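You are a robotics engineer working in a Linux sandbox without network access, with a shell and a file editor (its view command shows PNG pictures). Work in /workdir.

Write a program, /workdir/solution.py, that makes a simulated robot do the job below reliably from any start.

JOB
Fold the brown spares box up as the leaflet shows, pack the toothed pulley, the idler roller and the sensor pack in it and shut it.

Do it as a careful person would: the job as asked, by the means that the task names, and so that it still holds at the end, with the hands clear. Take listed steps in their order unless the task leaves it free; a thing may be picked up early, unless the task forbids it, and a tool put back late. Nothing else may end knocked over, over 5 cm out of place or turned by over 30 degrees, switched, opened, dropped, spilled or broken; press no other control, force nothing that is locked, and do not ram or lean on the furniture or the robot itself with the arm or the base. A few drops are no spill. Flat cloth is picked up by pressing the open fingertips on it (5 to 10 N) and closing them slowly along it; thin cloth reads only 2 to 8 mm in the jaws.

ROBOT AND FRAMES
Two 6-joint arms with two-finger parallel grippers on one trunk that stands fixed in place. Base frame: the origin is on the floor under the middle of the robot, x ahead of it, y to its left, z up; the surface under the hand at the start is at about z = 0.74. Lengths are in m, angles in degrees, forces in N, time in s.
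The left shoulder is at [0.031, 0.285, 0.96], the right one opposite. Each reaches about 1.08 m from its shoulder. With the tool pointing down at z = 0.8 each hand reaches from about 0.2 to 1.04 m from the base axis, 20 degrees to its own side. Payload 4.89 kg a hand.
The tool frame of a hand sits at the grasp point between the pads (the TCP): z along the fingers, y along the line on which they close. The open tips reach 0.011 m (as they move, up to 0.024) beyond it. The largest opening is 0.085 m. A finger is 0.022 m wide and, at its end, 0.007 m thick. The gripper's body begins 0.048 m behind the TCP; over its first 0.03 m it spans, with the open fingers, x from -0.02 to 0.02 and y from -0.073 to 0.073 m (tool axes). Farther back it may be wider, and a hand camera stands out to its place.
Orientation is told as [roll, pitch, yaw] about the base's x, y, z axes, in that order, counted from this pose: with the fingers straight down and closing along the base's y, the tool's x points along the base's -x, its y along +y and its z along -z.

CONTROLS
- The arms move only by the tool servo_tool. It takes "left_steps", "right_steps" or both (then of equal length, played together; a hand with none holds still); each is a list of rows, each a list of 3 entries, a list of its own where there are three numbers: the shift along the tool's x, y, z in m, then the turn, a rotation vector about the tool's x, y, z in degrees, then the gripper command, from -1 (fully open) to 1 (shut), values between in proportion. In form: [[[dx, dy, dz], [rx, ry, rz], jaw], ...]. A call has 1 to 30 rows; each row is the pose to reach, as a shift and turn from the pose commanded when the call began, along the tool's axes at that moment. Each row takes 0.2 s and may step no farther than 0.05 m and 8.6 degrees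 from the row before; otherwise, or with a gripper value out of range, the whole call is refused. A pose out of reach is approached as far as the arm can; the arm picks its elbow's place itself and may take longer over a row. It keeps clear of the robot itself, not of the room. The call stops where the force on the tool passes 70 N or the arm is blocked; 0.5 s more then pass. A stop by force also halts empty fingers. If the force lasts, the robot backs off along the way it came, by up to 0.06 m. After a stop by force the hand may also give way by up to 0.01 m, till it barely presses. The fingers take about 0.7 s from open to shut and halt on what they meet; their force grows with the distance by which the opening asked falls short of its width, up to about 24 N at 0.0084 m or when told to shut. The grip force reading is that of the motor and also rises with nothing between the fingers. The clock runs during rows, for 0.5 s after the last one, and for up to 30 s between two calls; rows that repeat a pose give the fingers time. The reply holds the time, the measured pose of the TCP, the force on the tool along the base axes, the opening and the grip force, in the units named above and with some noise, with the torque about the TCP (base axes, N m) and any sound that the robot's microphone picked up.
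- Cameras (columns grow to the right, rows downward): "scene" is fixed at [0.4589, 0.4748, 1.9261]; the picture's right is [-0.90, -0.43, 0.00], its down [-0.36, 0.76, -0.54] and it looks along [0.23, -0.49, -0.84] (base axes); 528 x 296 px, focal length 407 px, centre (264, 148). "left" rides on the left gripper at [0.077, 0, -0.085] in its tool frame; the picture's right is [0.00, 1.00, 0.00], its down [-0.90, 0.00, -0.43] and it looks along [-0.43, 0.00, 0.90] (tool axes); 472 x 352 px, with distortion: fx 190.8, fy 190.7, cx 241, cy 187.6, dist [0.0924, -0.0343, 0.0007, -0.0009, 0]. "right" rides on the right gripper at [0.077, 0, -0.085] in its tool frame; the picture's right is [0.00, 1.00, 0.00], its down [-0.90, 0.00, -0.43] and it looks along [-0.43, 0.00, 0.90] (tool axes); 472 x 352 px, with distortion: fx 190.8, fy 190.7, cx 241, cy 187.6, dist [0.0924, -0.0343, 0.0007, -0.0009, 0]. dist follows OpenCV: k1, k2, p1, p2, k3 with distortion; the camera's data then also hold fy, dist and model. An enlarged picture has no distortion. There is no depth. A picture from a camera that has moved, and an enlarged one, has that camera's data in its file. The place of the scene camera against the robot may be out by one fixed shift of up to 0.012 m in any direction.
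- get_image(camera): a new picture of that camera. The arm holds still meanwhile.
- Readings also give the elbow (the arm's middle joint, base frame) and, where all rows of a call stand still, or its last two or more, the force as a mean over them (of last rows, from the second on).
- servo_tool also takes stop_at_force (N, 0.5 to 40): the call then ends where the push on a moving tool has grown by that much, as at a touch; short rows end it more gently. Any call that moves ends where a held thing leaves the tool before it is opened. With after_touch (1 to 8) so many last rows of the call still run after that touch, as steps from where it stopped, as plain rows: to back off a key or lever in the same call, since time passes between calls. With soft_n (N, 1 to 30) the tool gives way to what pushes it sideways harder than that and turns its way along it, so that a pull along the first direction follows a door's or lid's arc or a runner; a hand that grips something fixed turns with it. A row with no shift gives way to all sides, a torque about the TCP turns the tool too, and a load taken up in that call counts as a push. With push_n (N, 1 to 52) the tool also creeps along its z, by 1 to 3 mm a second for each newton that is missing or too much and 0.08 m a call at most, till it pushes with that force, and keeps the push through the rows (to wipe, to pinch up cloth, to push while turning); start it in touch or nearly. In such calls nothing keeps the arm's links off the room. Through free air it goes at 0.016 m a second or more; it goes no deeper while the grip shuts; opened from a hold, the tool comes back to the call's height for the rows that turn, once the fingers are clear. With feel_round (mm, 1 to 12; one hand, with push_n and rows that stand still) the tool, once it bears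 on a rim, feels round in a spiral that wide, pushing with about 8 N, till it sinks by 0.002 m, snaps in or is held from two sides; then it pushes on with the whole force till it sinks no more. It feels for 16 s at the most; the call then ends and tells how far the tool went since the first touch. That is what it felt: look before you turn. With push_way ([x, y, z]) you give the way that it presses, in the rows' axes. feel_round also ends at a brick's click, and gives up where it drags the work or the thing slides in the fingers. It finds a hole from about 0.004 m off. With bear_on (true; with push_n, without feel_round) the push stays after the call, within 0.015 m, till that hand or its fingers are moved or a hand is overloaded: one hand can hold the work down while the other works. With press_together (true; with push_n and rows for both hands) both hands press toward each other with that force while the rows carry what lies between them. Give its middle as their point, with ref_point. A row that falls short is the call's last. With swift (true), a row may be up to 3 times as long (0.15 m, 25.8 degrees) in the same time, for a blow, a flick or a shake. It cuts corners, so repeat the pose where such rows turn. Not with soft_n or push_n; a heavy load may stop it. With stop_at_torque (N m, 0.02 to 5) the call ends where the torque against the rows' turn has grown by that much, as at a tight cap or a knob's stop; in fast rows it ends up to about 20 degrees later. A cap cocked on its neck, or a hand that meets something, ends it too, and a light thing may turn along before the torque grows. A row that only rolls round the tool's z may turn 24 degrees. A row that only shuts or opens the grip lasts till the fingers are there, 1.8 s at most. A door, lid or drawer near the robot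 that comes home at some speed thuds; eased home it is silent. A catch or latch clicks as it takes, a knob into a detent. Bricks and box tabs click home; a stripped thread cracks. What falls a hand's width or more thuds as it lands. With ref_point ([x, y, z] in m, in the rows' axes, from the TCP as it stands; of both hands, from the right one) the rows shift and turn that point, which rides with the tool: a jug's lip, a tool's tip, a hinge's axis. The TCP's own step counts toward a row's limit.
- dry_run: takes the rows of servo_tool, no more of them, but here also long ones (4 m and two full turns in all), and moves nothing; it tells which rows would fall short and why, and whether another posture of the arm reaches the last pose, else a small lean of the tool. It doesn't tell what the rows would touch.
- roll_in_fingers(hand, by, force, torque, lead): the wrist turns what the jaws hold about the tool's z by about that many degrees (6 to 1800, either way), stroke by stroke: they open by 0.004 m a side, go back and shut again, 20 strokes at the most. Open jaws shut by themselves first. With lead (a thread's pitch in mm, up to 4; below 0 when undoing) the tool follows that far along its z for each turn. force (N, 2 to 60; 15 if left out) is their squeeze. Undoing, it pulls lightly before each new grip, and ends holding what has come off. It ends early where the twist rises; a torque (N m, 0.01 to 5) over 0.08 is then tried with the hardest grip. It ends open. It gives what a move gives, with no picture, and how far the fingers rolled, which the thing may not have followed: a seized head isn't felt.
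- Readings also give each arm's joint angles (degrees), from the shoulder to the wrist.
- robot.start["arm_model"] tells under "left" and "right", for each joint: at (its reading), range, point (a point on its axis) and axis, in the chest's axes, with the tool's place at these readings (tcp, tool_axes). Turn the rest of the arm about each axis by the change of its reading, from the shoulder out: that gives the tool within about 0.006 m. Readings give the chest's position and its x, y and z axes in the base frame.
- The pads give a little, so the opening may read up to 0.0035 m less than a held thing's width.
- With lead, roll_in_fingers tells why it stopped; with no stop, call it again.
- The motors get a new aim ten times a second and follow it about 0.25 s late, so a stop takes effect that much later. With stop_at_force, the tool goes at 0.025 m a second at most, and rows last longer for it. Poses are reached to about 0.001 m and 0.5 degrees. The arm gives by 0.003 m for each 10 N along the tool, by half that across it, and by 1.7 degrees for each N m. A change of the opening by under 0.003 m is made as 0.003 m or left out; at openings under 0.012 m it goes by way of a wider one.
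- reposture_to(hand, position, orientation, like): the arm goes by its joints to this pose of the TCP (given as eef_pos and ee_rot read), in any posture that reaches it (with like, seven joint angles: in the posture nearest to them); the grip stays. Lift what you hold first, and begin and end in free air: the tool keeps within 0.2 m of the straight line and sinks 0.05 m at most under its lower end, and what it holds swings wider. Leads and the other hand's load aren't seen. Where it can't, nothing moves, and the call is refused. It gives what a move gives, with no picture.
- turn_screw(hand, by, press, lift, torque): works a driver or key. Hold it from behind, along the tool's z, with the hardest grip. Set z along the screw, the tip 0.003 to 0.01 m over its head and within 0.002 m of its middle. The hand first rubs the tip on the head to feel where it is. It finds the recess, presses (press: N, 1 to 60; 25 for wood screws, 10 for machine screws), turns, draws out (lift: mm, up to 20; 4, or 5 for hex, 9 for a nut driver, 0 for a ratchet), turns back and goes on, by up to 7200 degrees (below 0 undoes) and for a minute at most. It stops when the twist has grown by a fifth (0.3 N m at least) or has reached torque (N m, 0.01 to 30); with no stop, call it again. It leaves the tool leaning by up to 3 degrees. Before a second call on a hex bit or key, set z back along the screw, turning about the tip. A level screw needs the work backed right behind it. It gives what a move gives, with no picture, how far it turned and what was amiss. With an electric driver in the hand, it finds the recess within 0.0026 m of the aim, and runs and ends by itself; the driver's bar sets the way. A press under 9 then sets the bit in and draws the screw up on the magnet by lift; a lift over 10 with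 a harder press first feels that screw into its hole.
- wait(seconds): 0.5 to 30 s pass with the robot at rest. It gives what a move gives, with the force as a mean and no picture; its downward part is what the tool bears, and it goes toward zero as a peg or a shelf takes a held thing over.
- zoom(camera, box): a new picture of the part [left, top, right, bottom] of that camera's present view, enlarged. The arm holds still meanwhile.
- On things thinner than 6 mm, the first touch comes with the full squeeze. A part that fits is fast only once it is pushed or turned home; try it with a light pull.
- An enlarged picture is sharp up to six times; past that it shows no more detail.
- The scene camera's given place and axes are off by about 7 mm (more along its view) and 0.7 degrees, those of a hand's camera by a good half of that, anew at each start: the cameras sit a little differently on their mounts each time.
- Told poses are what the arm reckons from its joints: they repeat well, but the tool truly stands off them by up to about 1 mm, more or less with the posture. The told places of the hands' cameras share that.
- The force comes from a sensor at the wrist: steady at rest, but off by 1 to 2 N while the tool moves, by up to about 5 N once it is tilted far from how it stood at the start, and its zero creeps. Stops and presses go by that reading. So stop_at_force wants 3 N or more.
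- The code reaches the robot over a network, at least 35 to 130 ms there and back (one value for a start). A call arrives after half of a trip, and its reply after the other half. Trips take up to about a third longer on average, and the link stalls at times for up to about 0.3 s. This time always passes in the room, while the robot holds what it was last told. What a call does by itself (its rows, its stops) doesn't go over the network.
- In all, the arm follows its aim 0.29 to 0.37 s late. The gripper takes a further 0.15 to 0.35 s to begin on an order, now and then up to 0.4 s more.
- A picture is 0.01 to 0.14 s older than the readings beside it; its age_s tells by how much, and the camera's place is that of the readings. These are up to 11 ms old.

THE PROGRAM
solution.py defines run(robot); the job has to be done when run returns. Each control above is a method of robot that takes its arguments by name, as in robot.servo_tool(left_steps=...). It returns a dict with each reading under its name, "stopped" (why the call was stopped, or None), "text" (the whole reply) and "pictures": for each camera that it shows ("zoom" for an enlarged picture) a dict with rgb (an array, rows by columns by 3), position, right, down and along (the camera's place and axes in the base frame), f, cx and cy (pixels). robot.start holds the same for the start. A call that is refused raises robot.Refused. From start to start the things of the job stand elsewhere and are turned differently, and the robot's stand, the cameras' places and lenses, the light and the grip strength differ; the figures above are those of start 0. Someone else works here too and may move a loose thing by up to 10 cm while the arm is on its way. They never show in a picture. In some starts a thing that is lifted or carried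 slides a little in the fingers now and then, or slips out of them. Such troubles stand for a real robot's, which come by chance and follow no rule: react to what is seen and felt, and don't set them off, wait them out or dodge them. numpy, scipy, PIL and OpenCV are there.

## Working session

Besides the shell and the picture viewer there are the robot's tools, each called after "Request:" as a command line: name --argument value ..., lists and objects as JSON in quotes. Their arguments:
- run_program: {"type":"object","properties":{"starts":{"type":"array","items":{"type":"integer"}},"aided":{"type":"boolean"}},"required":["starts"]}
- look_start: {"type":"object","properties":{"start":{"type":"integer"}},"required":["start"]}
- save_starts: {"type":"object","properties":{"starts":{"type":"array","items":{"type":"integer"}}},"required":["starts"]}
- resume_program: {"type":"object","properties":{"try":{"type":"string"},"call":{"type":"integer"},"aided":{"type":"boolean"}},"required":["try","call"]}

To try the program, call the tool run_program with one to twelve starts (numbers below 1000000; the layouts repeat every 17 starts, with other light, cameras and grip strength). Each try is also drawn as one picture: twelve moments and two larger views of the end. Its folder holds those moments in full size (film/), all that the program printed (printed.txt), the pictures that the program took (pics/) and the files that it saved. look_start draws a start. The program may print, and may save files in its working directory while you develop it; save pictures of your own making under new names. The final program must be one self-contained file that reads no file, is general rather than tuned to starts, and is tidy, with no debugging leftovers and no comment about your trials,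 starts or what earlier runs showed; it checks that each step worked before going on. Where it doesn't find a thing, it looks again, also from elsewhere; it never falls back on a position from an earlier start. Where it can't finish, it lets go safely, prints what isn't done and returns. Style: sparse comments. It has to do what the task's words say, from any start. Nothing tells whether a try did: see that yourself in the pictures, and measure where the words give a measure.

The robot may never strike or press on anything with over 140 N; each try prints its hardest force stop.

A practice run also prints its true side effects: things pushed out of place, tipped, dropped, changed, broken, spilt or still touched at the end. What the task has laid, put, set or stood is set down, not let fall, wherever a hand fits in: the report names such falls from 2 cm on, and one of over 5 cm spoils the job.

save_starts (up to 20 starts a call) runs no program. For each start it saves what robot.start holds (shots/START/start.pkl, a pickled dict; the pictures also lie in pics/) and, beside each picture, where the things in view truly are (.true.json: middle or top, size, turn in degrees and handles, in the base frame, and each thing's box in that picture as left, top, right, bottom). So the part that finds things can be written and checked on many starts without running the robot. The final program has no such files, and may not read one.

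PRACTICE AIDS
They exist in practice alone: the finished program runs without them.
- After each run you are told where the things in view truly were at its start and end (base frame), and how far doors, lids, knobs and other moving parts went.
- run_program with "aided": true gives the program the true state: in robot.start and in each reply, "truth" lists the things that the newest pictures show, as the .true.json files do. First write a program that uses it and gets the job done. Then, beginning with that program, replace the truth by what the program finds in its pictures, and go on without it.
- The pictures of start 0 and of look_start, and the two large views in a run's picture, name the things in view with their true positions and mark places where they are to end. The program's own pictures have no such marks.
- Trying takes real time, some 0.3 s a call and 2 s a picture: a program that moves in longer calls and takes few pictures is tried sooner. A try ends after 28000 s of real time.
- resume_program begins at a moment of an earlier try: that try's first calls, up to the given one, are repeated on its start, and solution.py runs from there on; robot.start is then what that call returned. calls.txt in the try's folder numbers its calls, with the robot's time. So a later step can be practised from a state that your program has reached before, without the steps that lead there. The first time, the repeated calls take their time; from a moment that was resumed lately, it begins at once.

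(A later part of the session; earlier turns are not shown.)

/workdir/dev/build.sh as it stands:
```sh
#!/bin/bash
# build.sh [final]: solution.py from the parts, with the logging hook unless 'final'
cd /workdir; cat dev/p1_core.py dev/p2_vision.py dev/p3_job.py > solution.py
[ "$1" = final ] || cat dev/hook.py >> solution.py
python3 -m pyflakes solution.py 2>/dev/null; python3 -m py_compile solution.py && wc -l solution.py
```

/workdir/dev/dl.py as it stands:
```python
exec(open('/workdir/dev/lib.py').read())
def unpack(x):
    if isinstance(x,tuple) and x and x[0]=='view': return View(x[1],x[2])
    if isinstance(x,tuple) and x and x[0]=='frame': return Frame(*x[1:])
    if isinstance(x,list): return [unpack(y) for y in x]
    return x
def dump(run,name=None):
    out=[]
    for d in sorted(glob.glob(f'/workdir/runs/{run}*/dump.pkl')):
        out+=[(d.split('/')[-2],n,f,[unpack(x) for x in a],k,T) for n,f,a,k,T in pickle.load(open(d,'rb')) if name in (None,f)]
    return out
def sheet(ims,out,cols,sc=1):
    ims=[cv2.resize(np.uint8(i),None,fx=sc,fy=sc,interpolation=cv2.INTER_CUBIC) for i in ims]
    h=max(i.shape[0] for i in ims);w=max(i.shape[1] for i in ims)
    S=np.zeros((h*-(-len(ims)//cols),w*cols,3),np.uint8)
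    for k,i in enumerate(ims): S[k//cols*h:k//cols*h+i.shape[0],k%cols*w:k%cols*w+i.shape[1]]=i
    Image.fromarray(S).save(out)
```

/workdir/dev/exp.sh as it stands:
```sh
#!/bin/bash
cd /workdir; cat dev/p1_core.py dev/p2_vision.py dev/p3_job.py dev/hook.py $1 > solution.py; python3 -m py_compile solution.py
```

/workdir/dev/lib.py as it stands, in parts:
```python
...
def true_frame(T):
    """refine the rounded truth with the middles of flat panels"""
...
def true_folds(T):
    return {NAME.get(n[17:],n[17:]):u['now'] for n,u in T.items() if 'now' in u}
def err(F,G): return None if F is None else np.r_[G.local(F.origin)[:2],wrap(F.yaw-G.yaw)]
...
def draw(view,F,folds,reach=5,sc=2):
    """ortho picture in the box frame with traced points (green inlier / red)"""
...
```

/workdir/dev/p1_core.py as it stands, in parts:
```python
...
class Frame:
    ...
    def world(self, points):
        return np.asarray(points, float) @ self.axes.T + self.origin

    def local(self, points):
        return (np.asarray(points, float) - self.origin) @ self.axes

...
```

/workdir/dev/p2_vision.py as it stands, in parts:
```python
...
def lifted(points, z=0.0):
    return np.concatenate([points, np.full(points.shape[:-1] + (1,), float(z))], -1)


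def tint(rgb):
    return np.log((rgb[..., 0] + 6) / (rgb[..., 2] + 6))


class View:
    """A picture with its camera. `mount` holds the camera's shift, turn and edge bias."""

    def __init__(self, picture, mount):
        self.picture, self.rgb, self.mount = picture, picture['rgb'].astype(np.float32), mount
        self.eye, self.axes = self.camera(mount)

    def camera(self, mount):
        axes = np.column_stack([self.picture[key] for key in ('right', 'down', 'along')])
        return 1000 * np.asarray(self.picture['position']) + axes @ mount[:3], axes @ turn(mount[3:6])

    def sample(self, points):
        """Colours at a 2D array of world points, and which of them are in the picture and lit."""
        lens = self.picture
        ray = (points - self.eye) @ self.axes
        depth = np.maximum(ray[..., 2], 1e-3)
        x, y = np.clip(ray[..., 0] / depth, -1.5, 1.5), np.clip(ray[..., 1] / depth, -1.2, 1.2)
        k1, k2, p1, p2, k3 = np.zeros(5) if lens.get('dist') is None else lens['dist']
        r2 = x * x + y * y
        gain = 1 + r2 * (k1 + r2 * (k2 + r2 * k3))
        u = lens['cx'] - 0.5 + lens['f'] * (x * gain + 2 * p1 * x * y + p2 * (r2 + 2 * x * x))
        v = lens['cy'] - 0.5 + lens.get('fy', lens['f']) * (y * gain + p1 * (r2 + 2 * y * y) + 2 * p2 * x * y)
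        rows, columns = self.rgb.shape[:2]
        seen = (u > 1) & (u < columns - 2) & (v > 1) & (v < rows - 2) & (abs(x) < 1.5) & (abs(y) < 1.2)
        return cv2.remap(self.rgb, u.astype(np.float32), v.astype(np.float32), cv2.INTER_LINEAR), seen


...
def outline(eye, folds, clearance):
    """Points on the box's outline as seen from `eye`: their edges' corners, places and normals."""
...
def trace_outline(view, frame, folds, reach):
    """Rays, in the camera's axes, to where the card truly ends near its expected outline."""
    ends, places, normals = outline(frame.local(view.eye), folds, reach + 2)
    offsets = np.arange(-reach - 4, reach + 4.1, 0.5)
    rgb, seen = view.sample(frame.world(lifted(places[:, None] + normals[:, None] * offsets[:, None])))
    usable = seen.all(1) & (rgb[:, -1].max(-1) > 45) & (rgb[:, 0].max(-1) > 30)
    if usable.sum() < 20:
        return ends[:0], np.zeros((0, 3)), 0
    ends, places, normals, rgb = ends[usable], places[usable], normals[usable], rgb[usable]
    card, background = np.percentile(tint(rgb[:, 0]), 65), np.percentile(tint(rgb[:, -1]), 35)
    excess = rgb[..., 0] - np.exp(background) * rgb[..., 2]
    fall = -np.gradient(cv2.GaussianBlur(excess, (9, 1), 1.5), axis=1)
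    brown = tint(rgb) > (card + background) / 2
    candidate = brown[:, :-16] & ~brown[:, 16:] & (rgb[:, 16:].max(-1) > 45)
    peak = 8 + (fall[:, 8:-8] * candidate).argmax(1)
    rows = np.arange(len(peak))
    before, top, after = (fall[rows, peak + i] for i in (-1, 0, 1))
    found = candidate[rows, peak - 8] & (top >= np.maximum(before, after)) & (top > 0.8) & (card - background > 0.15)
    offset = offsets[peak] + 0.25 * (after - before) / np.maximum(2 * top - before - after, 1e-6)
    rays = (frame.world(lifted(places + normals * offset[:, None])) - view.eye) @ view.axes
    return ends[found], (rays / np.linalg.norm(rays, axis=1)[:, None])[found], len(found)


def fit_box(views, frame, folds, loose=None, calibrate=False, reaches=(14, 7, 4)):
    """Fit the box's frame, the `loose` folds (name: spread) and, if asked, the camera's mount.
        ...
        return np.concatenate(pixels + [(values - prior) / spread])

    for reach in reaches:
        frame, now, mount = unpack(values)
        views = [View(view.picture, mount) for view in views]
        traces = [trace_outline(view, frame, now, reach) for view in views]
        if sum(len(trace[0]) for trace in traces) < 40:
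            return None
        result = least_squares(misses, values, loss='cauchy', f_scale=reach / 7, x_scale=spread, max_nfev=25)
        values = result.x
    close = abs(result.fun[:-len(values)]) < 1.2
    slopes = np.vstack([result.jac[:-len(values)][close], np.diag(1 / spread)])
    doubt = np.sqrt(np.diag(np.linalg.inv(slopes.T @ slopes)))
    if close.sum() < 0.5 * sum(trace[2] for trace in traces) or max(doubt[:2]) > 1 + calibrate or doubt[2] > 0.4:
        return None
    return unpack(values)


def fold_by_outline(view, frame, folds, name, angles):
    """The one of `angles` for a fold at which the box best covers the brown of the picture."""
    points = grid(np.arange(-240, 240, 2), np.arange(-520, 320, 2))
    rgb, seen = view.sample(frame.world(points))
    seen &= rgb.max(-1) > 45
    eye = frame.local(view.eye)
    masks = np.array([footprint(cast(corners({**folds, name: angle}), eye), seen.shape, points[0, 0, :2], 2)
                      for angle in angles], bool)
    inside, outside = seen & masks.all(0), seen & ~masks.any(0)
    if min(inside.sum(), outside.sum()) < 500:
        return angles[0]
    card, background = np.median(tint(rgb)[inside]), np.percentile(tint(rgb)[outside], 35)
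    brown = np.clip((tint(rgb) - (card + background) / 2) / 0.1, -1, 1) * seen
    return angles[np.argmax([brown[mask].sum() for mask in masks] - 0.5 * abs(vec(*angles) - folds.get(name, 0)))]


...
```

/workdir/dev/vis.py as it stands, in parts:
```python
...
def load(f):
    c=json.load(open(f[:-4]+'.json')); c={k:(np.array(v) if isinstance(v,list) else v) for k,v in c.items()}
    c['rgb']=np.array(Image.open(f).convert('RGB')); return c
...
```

```bash
cd /workdir && cat > dev/lg.sh <<'EOF'
#!/bin/bash
# lg.sh RUNDIR 'from pattern' ['to pattern']: condensed log
sed -n "/$2/,${3:+/}${3:-\$}${3:+/}p" /workdir/runs/$1/log.txt | grep -vE 'rise:|look:|view:|hover|release|bear_on' | sed -E 's/^#([0-9]+) [0-9]+s /\1 /; s/<act:[0-9]+//; s/<[a-z_]+:[0-9]+//; s/ +/ /g; s/\[ /[/g' | cut -c1-170
EOF
chmod +x dev/lg.sh; dev/lg.sh 044_start3 '^#491 '
cat > /tmp/a.py <<'EOF'
exec(open('/workdir/dev/dl.py').read())
D=dump('044_start3','fit_box')
ims=[]
for want in (300,327,360,479):
    r,n,f,a,k,T=min(D,key=lambda d:abs(d[1]-want)); print(n)
    v=a[0][0]; ims.append(cv2.resize(v.rgb,None,fx=1.3,fy=1.3)); ims.append(cv2.resize(draw(v,true_frame(T),{**a[2],**true_folds(T)},sc=2),None,fx=.5,fy=.5,interpolation=cv2.INTER_AREA))
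sheet(ims,'/tmp/e.png',2)
EOF
python3 /tmp/a.py
```

```text
491 carry:911 L[83.9 267.3 28.9] F[0.3 -0.2 -1.1] g41 
492 carry:911 L[83.9 267.3 28.8] F[0.2 -0.4 -1.2] g41 
493 carry:911 L[-42.6 149.4 28.5] F[0.3 -0.3 -0.7] g41 
494 carry:911 L[-42.5 139.8 66.6] F[0.5 -0.2 -1.4] g41 
495 carry:911 L[-43.2 9.6 66.8] F[0.4 -0.3 -1.2] g41 
496 carry:915 L[-42.5 9.9 17.6] F[-0.2 -0.7 -0.6] g41 
498 carry:919 L[-42.6 9.4 2.1] F[0.2 -0.8 0.1] g41 STOP stopped in row 13 (left hand): the force on the tool changed 
499 carry:920 L[-42.6 9.4 7. ] F[0.2 -0.8 -0.2] g55 
500 carry:921 L[-42.9 9.7 36.6] F[0.2 -0.8 -0.7] g55 
 fit_box [553.7 -153.6 740.7] 2.3 err[1.3 -9.7 0.3] NB=92/90 FB=90/89 NW=99/96 FWg=100/96 FL=60/58 BW=39/28 LID=-13/-1
 find_item toothed pulley span 90 [511.7 -145.6] 0 true [0.51, -0.146, 0.753] -166.0 tilt 0
== pack the toothed pulley -> True #504 BW=28 NB=90 FB=89 NS=90 FS=90 NW=96 FW=90 FWg=96 WT=94 IW=85 NF=90 FL=58 FF=90
== pack the idler roller
 fit_box [553.7 -153.7 740.7] 2.4 err[1.4 -9.7 0.4] NB=92/90 FB=90/89 NW=99/96 FWg=100/96 FL=60/58 BW=38/28 LID=-13/-1
508 pick:866 L[298. 206. 152.1] F[-0. -0.8 -0.5] g85 
 find_item idler roller span 130 [854. 52.] 0 true [0.855, 0.053, 0.75] 4.0 tilt 0
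511 pick:869 L[308.9 191.7 68.2] F[0.2 -0.5 -0.3] g85 
 find_item idler roller span 30 [854. 53.] 0 true [0.855, 0.053, 0.75] 4.0 tilt 0
514 pick:881 L[309. 193.6 61.6] F[-0. -0.5 -0.2] g64 
515 pick:882 L[309.1 193.6 35.9] F[0.4 -0.7 -0.2] g64 
517 pick:884 L[309. 194.3 6.1] F[0.1 -0.3 -0.3] g64 
518 pick:886 L[309. 194.2 -0.2] F[0.1 -0.4 0.1] g38 
519 carry:911 L[308.7 194.2 30.2] F[0.2 -0.7 -1.2] g38 
520 carry:911 L[308.7 194.2 30.1] F[0.2 -0.8 -1.5] g38 
521 carry:911 L[44.3 149.6 30.2] F[0.8 -0.5 -0.7] g38 
522 carry:911 L[44.4 139.6 68.5] F[0.1 -0.4 -1.1] g38 
523 carry:911 L[43.8 9.5 69.5] F[0.2 -0.4 -0.8] g38 
524 carry:915 L[44.5 9.1 19.8] F[0.2 -0.3 -0.7] g38 
526 carry:919 L[44.1 9.3 2.9] F[0.9 -1. 0.6] g38 STOP stopped in row 13 (left hand): the force on the tool changed 
527 carry:920 L[44.1 9.3 7.1] F[0.5 -1. 0. ] g52 
528 carry:921 L[43.7 9.5 37.4] F[0.4 -0.3 -0.5] g52 
 fit_box [553.6 -153.7 740.7] 2.3 err[1.3 -9.7 0.3] NB=92/90 FB=90/89 NW=100/96 FWg=100/96 FL=60/58 BW=40/28 LID=-14/-1
 find_item idler roller span 90 [601.6 -141.7] 0 true [0.599, -0.142, 0.753] 5.0 tilt 0
== pack the idler roller -> True #532 BW=28 NB=90 FB=89 NS=90 FS=90 NW=96 FW=90 FWg=96 WT=94 IW=85 NF=90 FL=58 FF=90
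== pack the sensor pack
 fit_box [553.6 -153.8 740.7] 2.4 err[1.2 -9.9 0.4] NB=92/90 FB=-352/89 NW=99/96 FWg=101/96 FL=60/58 BW=39/28 LID=-13/-1
536 pick:866 L[113.8 369.6 151.4] F[0.1 -0.7 -0.7] g85 
 find_item sensor pack span 130 [658. 208.] -80 true [0.659, 0.209, 0.75] -80.0 tilt 0
539 pick:869 L[119.4 356.9 67.9] F[0.2 -0.6 0.1] g85 
 find_item sensor pack span 30 [658. 210.] -80 true [0.659, 0.209, 0.75] -80.0 tilt 0
542 pick:881 L[120.2 359.4 62.1] F[0.3 -1. -0.2] g66 
543 pick:882 L[120.3 359.3 36.3] F[0.7 -0.3 -0.2] g66 
545 pick:884 L[119.6 358.4 6.9] F[-0. -0.7 0.1] g66 
546 pick:886 L[120. 358.7 -0.2] F[-0.1 -0.5 0. ] g40 
547 carry:911 L[119.6 358.7 29.8] F[0.1 -0.5 -0.9] g40 
548 carry:911 L[119.6 358.7 29.9] F[-0. -0.3 -0.8] g40 
549 carry:911 L[0.1 150.1 29.8] F[0.4 -0.4 -0.4] g40 
550 carry:911 L[-0.3 140.2 67.1] F[0.5 -0.7 -0.9] g40 
551 carry:911 L[0.2 -42. 67.4] F[0.2 -0.2 -0.5] g40 
552 carry:915 L[0.1 -41.9 18.6] F[-0.1 -0.6 -0.5] g40 
554 carry:919 L[0.4 -42.3 3.3] F[0.5 -0.6 0.4] g40 STOP stopped in row 13 (left hand): the force on the tool changed 
555 carry:920 L[0.4 -42.2 7.9] F[0.4 -0.4 0.1] g54 
556 carry:921 L[0.2 -42. 37.9] F[0.2 -0.5 -0.4] g54 
 fit_box [554. -153.9 740.7] 2.3 err[1.6 -10. 0.3] NB=92/90 FB=90/89 NW=99/96 FWg=100/96 FL=60/58 BW=39/28 LID=-13/-1
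 find_item sensor pack span 90 [556. -197.9] 4 true [0.556, -0.196, 0.753] 3.0 tilt 0
== pack the sensor pack -> True #560 BW=28 NB=90 FB=89 NS=90 FS=90 NW=96 FW=90 FWg=96 WT=94 IW=85 NF=90 FL=58 FF=90
== shut the lid
 fit_box [552.7 -145.1 740.7] 2.3 err[0.7 -1.1 0.3] NB=93/90 FB=92/89 NW=95/96 FWg=95/96 FL=60/58 BW=22/28 LID=3/-1
564 shut_lid:1262 L[0.2 110.2 36.8] F[-1.1 0.1 -0.3] g60 box[-0.7 1.1] 
566 shut_lid:1264 L[-0.2 99.3 36.7] F[-1.1 0.4 -0.7] g60 
 fit_box [551.3 -144.9 739.8] 2.3 err[-0.8 -0.9 0.3] NB=92/90 FB=90/89 NW=159/96 FWg=97/96 FL=58/58 BW=26/28 LID=2/-1
570 shut_lid:1267 R[-0.2 -284.8 40.2] F[-0.7 0.1 0. ] g0 box[-1.5 0.1] 
572 shut_lid:1269 R[-0.3 -231. 134.1] F[-0.2 -0.5 -0.2] g0 LID=1 
573 shut_lid:1270 R[-0.6 -126.4 108.8] F[-0.1 -1.1 0.8] g85 BW=85 LID=8 
574 shut_lid:1273 R[-0.9 -82.7 99.9] F[-0.5 -1.8 0.5] g86 BW=90 LID=27 
575 shut_lid:1273 R[-1.2 -62.8 85.6] F[-0.1 -0.9 0.6] g85 LID=44 
576 shut_lid:1273 R[-1.2 -51.4 70.7] F[-0.6 -0.9 1.2] g85 LID=63 
577 shut_lid:1276 L[0.2 134.4 94. ] F[-1.5 0.3 -0.7] g60 
578 shut_lid:1277 L[0.4 76.3 94.3] F[-2.2 2.9 0.3] g60 BW=87 LID=67 FL=99 box[-1.6 -0.9] 
579 shut_lid:1279 L[0.1 82.8 64.3] F[-1.9 2.7 -1.2] g60 R[-1.2 -49. 62.7] F[0.4 -1.6 2.2] g86 LID=78 FL=97 
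580 shut_lid:1280 L[-0.2 112.1 74.1] F[-1.3 -0.2 -0.8] g60 FL=94 
581 shut_lid:1281 L[-0.5 172.5 133.6] F[-1.3 0.2 -1.2] g60 
582 shut_lid:1283 R[-0.9 -48.3 59.2] F[-0.4 0.6 1.4] g85 LID=84 FL=92 box[-1.5 0.1] 
583 shut_lid:1283 R[-1.2 -48.5 56.1] F[0.6 0.8 1.9] g85 LID=88 
584 shut_lid:1283 R[-1.1 -48.4 53.7] F[-1.2 0.7 1.6] g85 LID=91 FL=88 
586 shut_lid:1287 R[-1.3 -53.4 82.4] F[0.3 0.2 -0.6] g85 
 fit_box [551.5 -145.2 739.8] 2.2 err[-0.5 -1.1 0.2] NB=92/90 FB=90/90 NW=99/95 FWg=99/95 FL=89/88 BW=88/88 LID=92/91
 fold_by_outline lid 91 true 91.2
== shut the lid -> True #590 BW=88 NB=90 FB=90 NS=90 FS=90 LID=91 NW=95 FW=90 FWg=95 WT=94 IW=85 NF=90 FL=88 FF=90
591 stand_by:605 L[-0.4 444.9 258.8] F[0.5 -0.8 -0.1] g83 
592 stand_by:605 R[-30.5 -414.2 260.3] F[0. 0.5 -0.1] g85 
301
328
361
479
```

View /tmp/e.png

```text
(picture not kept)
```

```bash
cd /workdir && cat > /tmp/a.py <<'EOF'
exec(open('/workdir/dev/dl.py').read())
def stats(v,T,folds):
    F=true_frame(T)
    e,p,n=outline(F.local(v.eye),folds,8)
    rgb,seen=v.sample(F.world(lifted(p[:,None]+n[:,None]*np.array([-5,6])[:,None])))
    ok=seen.all(1)&(rgb[:,1].max(-1)>45)&(rgb[:,0].max(-1)>30)
    t=tint(rgb[ok]); bg=np.percentile(t[:,1],35)
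    return f'bg {bg:.2f} in',np.percentile(t[:,0]-bg,[10,25,50,75,90]),'out',np.percentile(t[:,1]-bg,[5,25,50,75,90])
for i in range(9):
    V=pickle.load(open(f'runs/041_start{i}/views.pkl','rb'))
    for cam in HANDS:
        tag,c,pic,tr=[x for x in V if x[1]==cam][2]
        T={t['name']:t for t in tr}
        if 'brown spares box' in T: print(i,cam,*stats(View(pic,np.zeros(7)),T,{}))
D=dump('044_start3','fit_box')
for want in (200,250,300,327,360,479,563,569,589):
    r,n,f,a,k,T=min(D,key=lambda d:abs(d[1]-want)); print(n,*stats(a[0][0],T,{**a[2],**true_folds(T)}))
EOF
python3 /tmp/a.py
```

```text
Traceback (most recent call last):
  File "/tmp/a.py", line 13, in <module>
    T={t['name']:t for t in tr}
       ~^^^^^^^^
TypeError: string indices must be integers, not 'str'
```

```bash
cd /workdir && sed -i "s/T={t\['name'\]:t for t in tr}/T=tr/" /tmp/a.py && python3 /tmp/a.py
```

```text
0 left bg -0.05 in [0.35 0.38 0.41 0.42 0.43] out [-0.07 -0.01  0.03  0.06  0.09]
0 right bg -0.01 in [0.18 0.22 0.35 0.37 0.39] out [-0.02 -0.    0.01  0.02  0.11]
1 left bg 0.18 in [0.26 0.28 0.32 0.36 0.39] out [-0.09 -0.02  0.12  0.2   0.24]
1 right bg -0.04 in [0.06 0.31 0.37 0.39 0.43] out [-0.03 -0.01  0.02  0.09  0.14]
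2 left bg 0.07 in [0.07 0.19 0.35 0.37 0.38] out [-0.16 -0.02  0.02  0.11  0.14]
2 right bg -0.02 in [0.21 0.23 0.28 0.32 0.36] out [-0.09 -0.03  0.02  0.11  0.15]
3 left bg -0.08 in [0.21 0.29 0.37 0.4  0.45] out [-0.08 -0.01  0.01  0.03  0.05]
3 right bg -0.01 in [0.24 0.27 0.33 0.34 0.36] out [-0.06 -0.03  0.1   0.18  0.24]
4 left bg 0.04 in [0.28 0.31 0.35 0.39 0.42] out [-0.08 -0.01  0.07  0.16  0.18]
4 right bg 0.07 in [0.05 0.14 0.33 0.36 0.37] out [-0.06 -0.01  0.04  0.22  0.28]
5 left bg -0.03 in [0.31 0.34 0.37 0.39 0.4 ] out [-0.03 -0.01  0.01  0.08  0.2 ]
5 right bg -0.01 in [0.22 0.3  0.37 0.41 0.43] out [-0.02 -0.    0.01  0.05  0.12]
6 left bg -0.06 in [0.28 0.3  0.33 0.35 0.37] out [-0.04 -0.01  0.01  0.03  0.08]
6 right bg -0.07 in [0.05 0.07 0.19 0.34 0.37] out [-0.02 -0.01  0.01  0.05  0.11]
7 left bg -0.00 in [0.18 0.22 0.29 0.33 0.36] out [-0.05 -0.    0.    0.    0.01]
7 right bg -0.06 in [0.33 0.35 0.4  0.43 0.46] out [-0.02 -0.01  0.05  0.07  0.1 ]
8 left bg -0.02 in [0.33 0.36 0.4  0.42 0.45] out [-0.08 -0.03  0.02  0.03  0.04]
8 right bg -0.01 in [0.34 0.35 0.37 0.39 0.42] out [-0.02 -0.01  0.03  0.13  0.23]
197 bg -0.06 in [0.28 0.38 0.47 0.68 0.79] out [-0.11 -0.01  0.01  0.03  0.06]
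251 bg -0.06 in [0.29 0.36 0.42 0.64 0.71] out [-0.11 -0.01  0.01  0.12  0.17]
301 bg -0.08 in [0.26 0.4  0.46 0.65 1.06] out [-0.16 -0.05  0.03  0.08  0.17]
328 bg -0.05 in [0.4  0.41 0.43 1.14 1.56] out [-0.04 -0.01  0.01  0.03  0.03]
361 bg -0.05 in [0.4  0.41 0.67 1.24 1.56] out [-0.04 -0.01  0.01  0.02  0.03]
479 bg -0.05 in [0.35 0.39 0.51 0.91 0.98] out [-0.16 -0.02  0.02  0.07  0.19]
563 bg -0.05 in [0.36 0.44 0.61 0.69 0.77] out [-0.13 -0.01  0.01  0.11  0.15]
569 bg -0.04 in [0.36 0.42 0.47 0.63 0.75] out [-0.13 -0.01  0.02  0.03  0.05]
590 bg -0.08 in [0.39 0.45 0.49 0.58 0.78] out [-0.04 -0.01  0.01  0.05  0.08]
```

```bash
cd /workdir && python3 - <<'EOF'
p='dev/p2_vision.py'; s=open(p).read()
def rep(a,b):
    global s
    assert s.count(a)==1,(a,s.count(a)); s=s.replace(a,b)
rep("    brown = tint(rgb) > (card + background) / 2\n","    brown = tint(rgb) > brown_from(card, background)\n")
rep("(tint(rgb) - (card + background) / 2) / 0.1","(tint(rgb) - brown_from(card, background)) / 0.1")
rep("class View:",'''def brown_from(card, background):
    """The tint that parts card from background; upright panels are far browner than flat ones."""
    return background + min(card - background, 0.42) / 2


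class View:''')
open(p,'w').write(s)
EOF
cat > dev/evfit.py <<'EOF'
import sys
exec(open('/workdir/dev/dl.py').read())
from multiprocessing import Pool
D=[d for r in sys.argv[1:] for d in dump(r,'fit_box') if not d[4].get('calibrate') and d[3][0][0].mount.any()]
def one(i):
    r,n,f,a,k,T=D[i]
    fit=fit_box(*a,**k)
    if not fit: return r,n,None,None
    tf=true_folds(T)
    return r,n,err(fit[0],true_frame(T)),{x:(round(fit[1][x]),round(tf[x])) for x in (a[3] if len(a)>3 else {}) if x in tf and abs(fit[1][x]-tf[x])>7}
with Pool(8) as p: R=p.map(one,range(len(D)))
from collections import defaultdict
G=defaultdict(list)
for (r,n,e,l),d in zip(R,D): G[r,tuple(np.round(d[3][0][0].mount[:2]/3))].append((n,e,l))
for key,L in G.items():
    E=np.array([e for n,e,l in L if e is not None]); m=np.median(E,0)
    print(key[0],len(L),'median',m,'sd',np.std(E,0),'| none',[n for n,e,l in L if e is None],'| off',[(n,(e-m).round(1).tolist(),l) for n,e,l in L if e is not None and (abs(e-m)>(1.6,1.6,.7)).any()])
EOF
nproc; time python3 dev/evfit.py 044_start3
```

```text
2
044_start3 27 median [ 1.2  -0.47 -0.15] sd [0.69 0.46 0.38] | none [301] | off [(301, [2.9, 1.3, -0.7], {})]
044_start3 44 median [-0.78 -0.87 -0.03] sd [0.51 0.5  0.17] | none [] | off []
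real	0m4.301s
user	0m7.564s
sys	0m0.482s
```

```bash
cd /workdir && python3 - <<'EOF'
p='dev/p2_vision.py'; s=open(p).read()
def rep(a,b):
    global s
    assert s.count(a)==1,(a,s.count(a)); s=s.replace(a,b)
rep("""        result = least_squares(misses, values, loss='cauchy', f_scale=reach / 7, x_scale=spread, max_nfev=25)
""","""        result = least_squares(misses, values, bounds=(prior - 4 * spread, prior + 4 * spread),
                               loss='cauchy', f_scale=reach / 7, x_scale=spread, max_nfev=25)
""")
open(p,'w').write(s)
EOF
python3 dev/evfit.py 044_start3; dev/build.sh
```

```text
044_start3 27 median [ 1.2  -0.47 -0.15] sd [0.69 0.46 0.38] | none [301] | off [(301, [2.9, 1.3, -0.7], {})]
044_start3 44 median [-0.84 -0.84  0.02] sd [0.35 0.51 0.14] | none [] | off []
1415 solution.py
```

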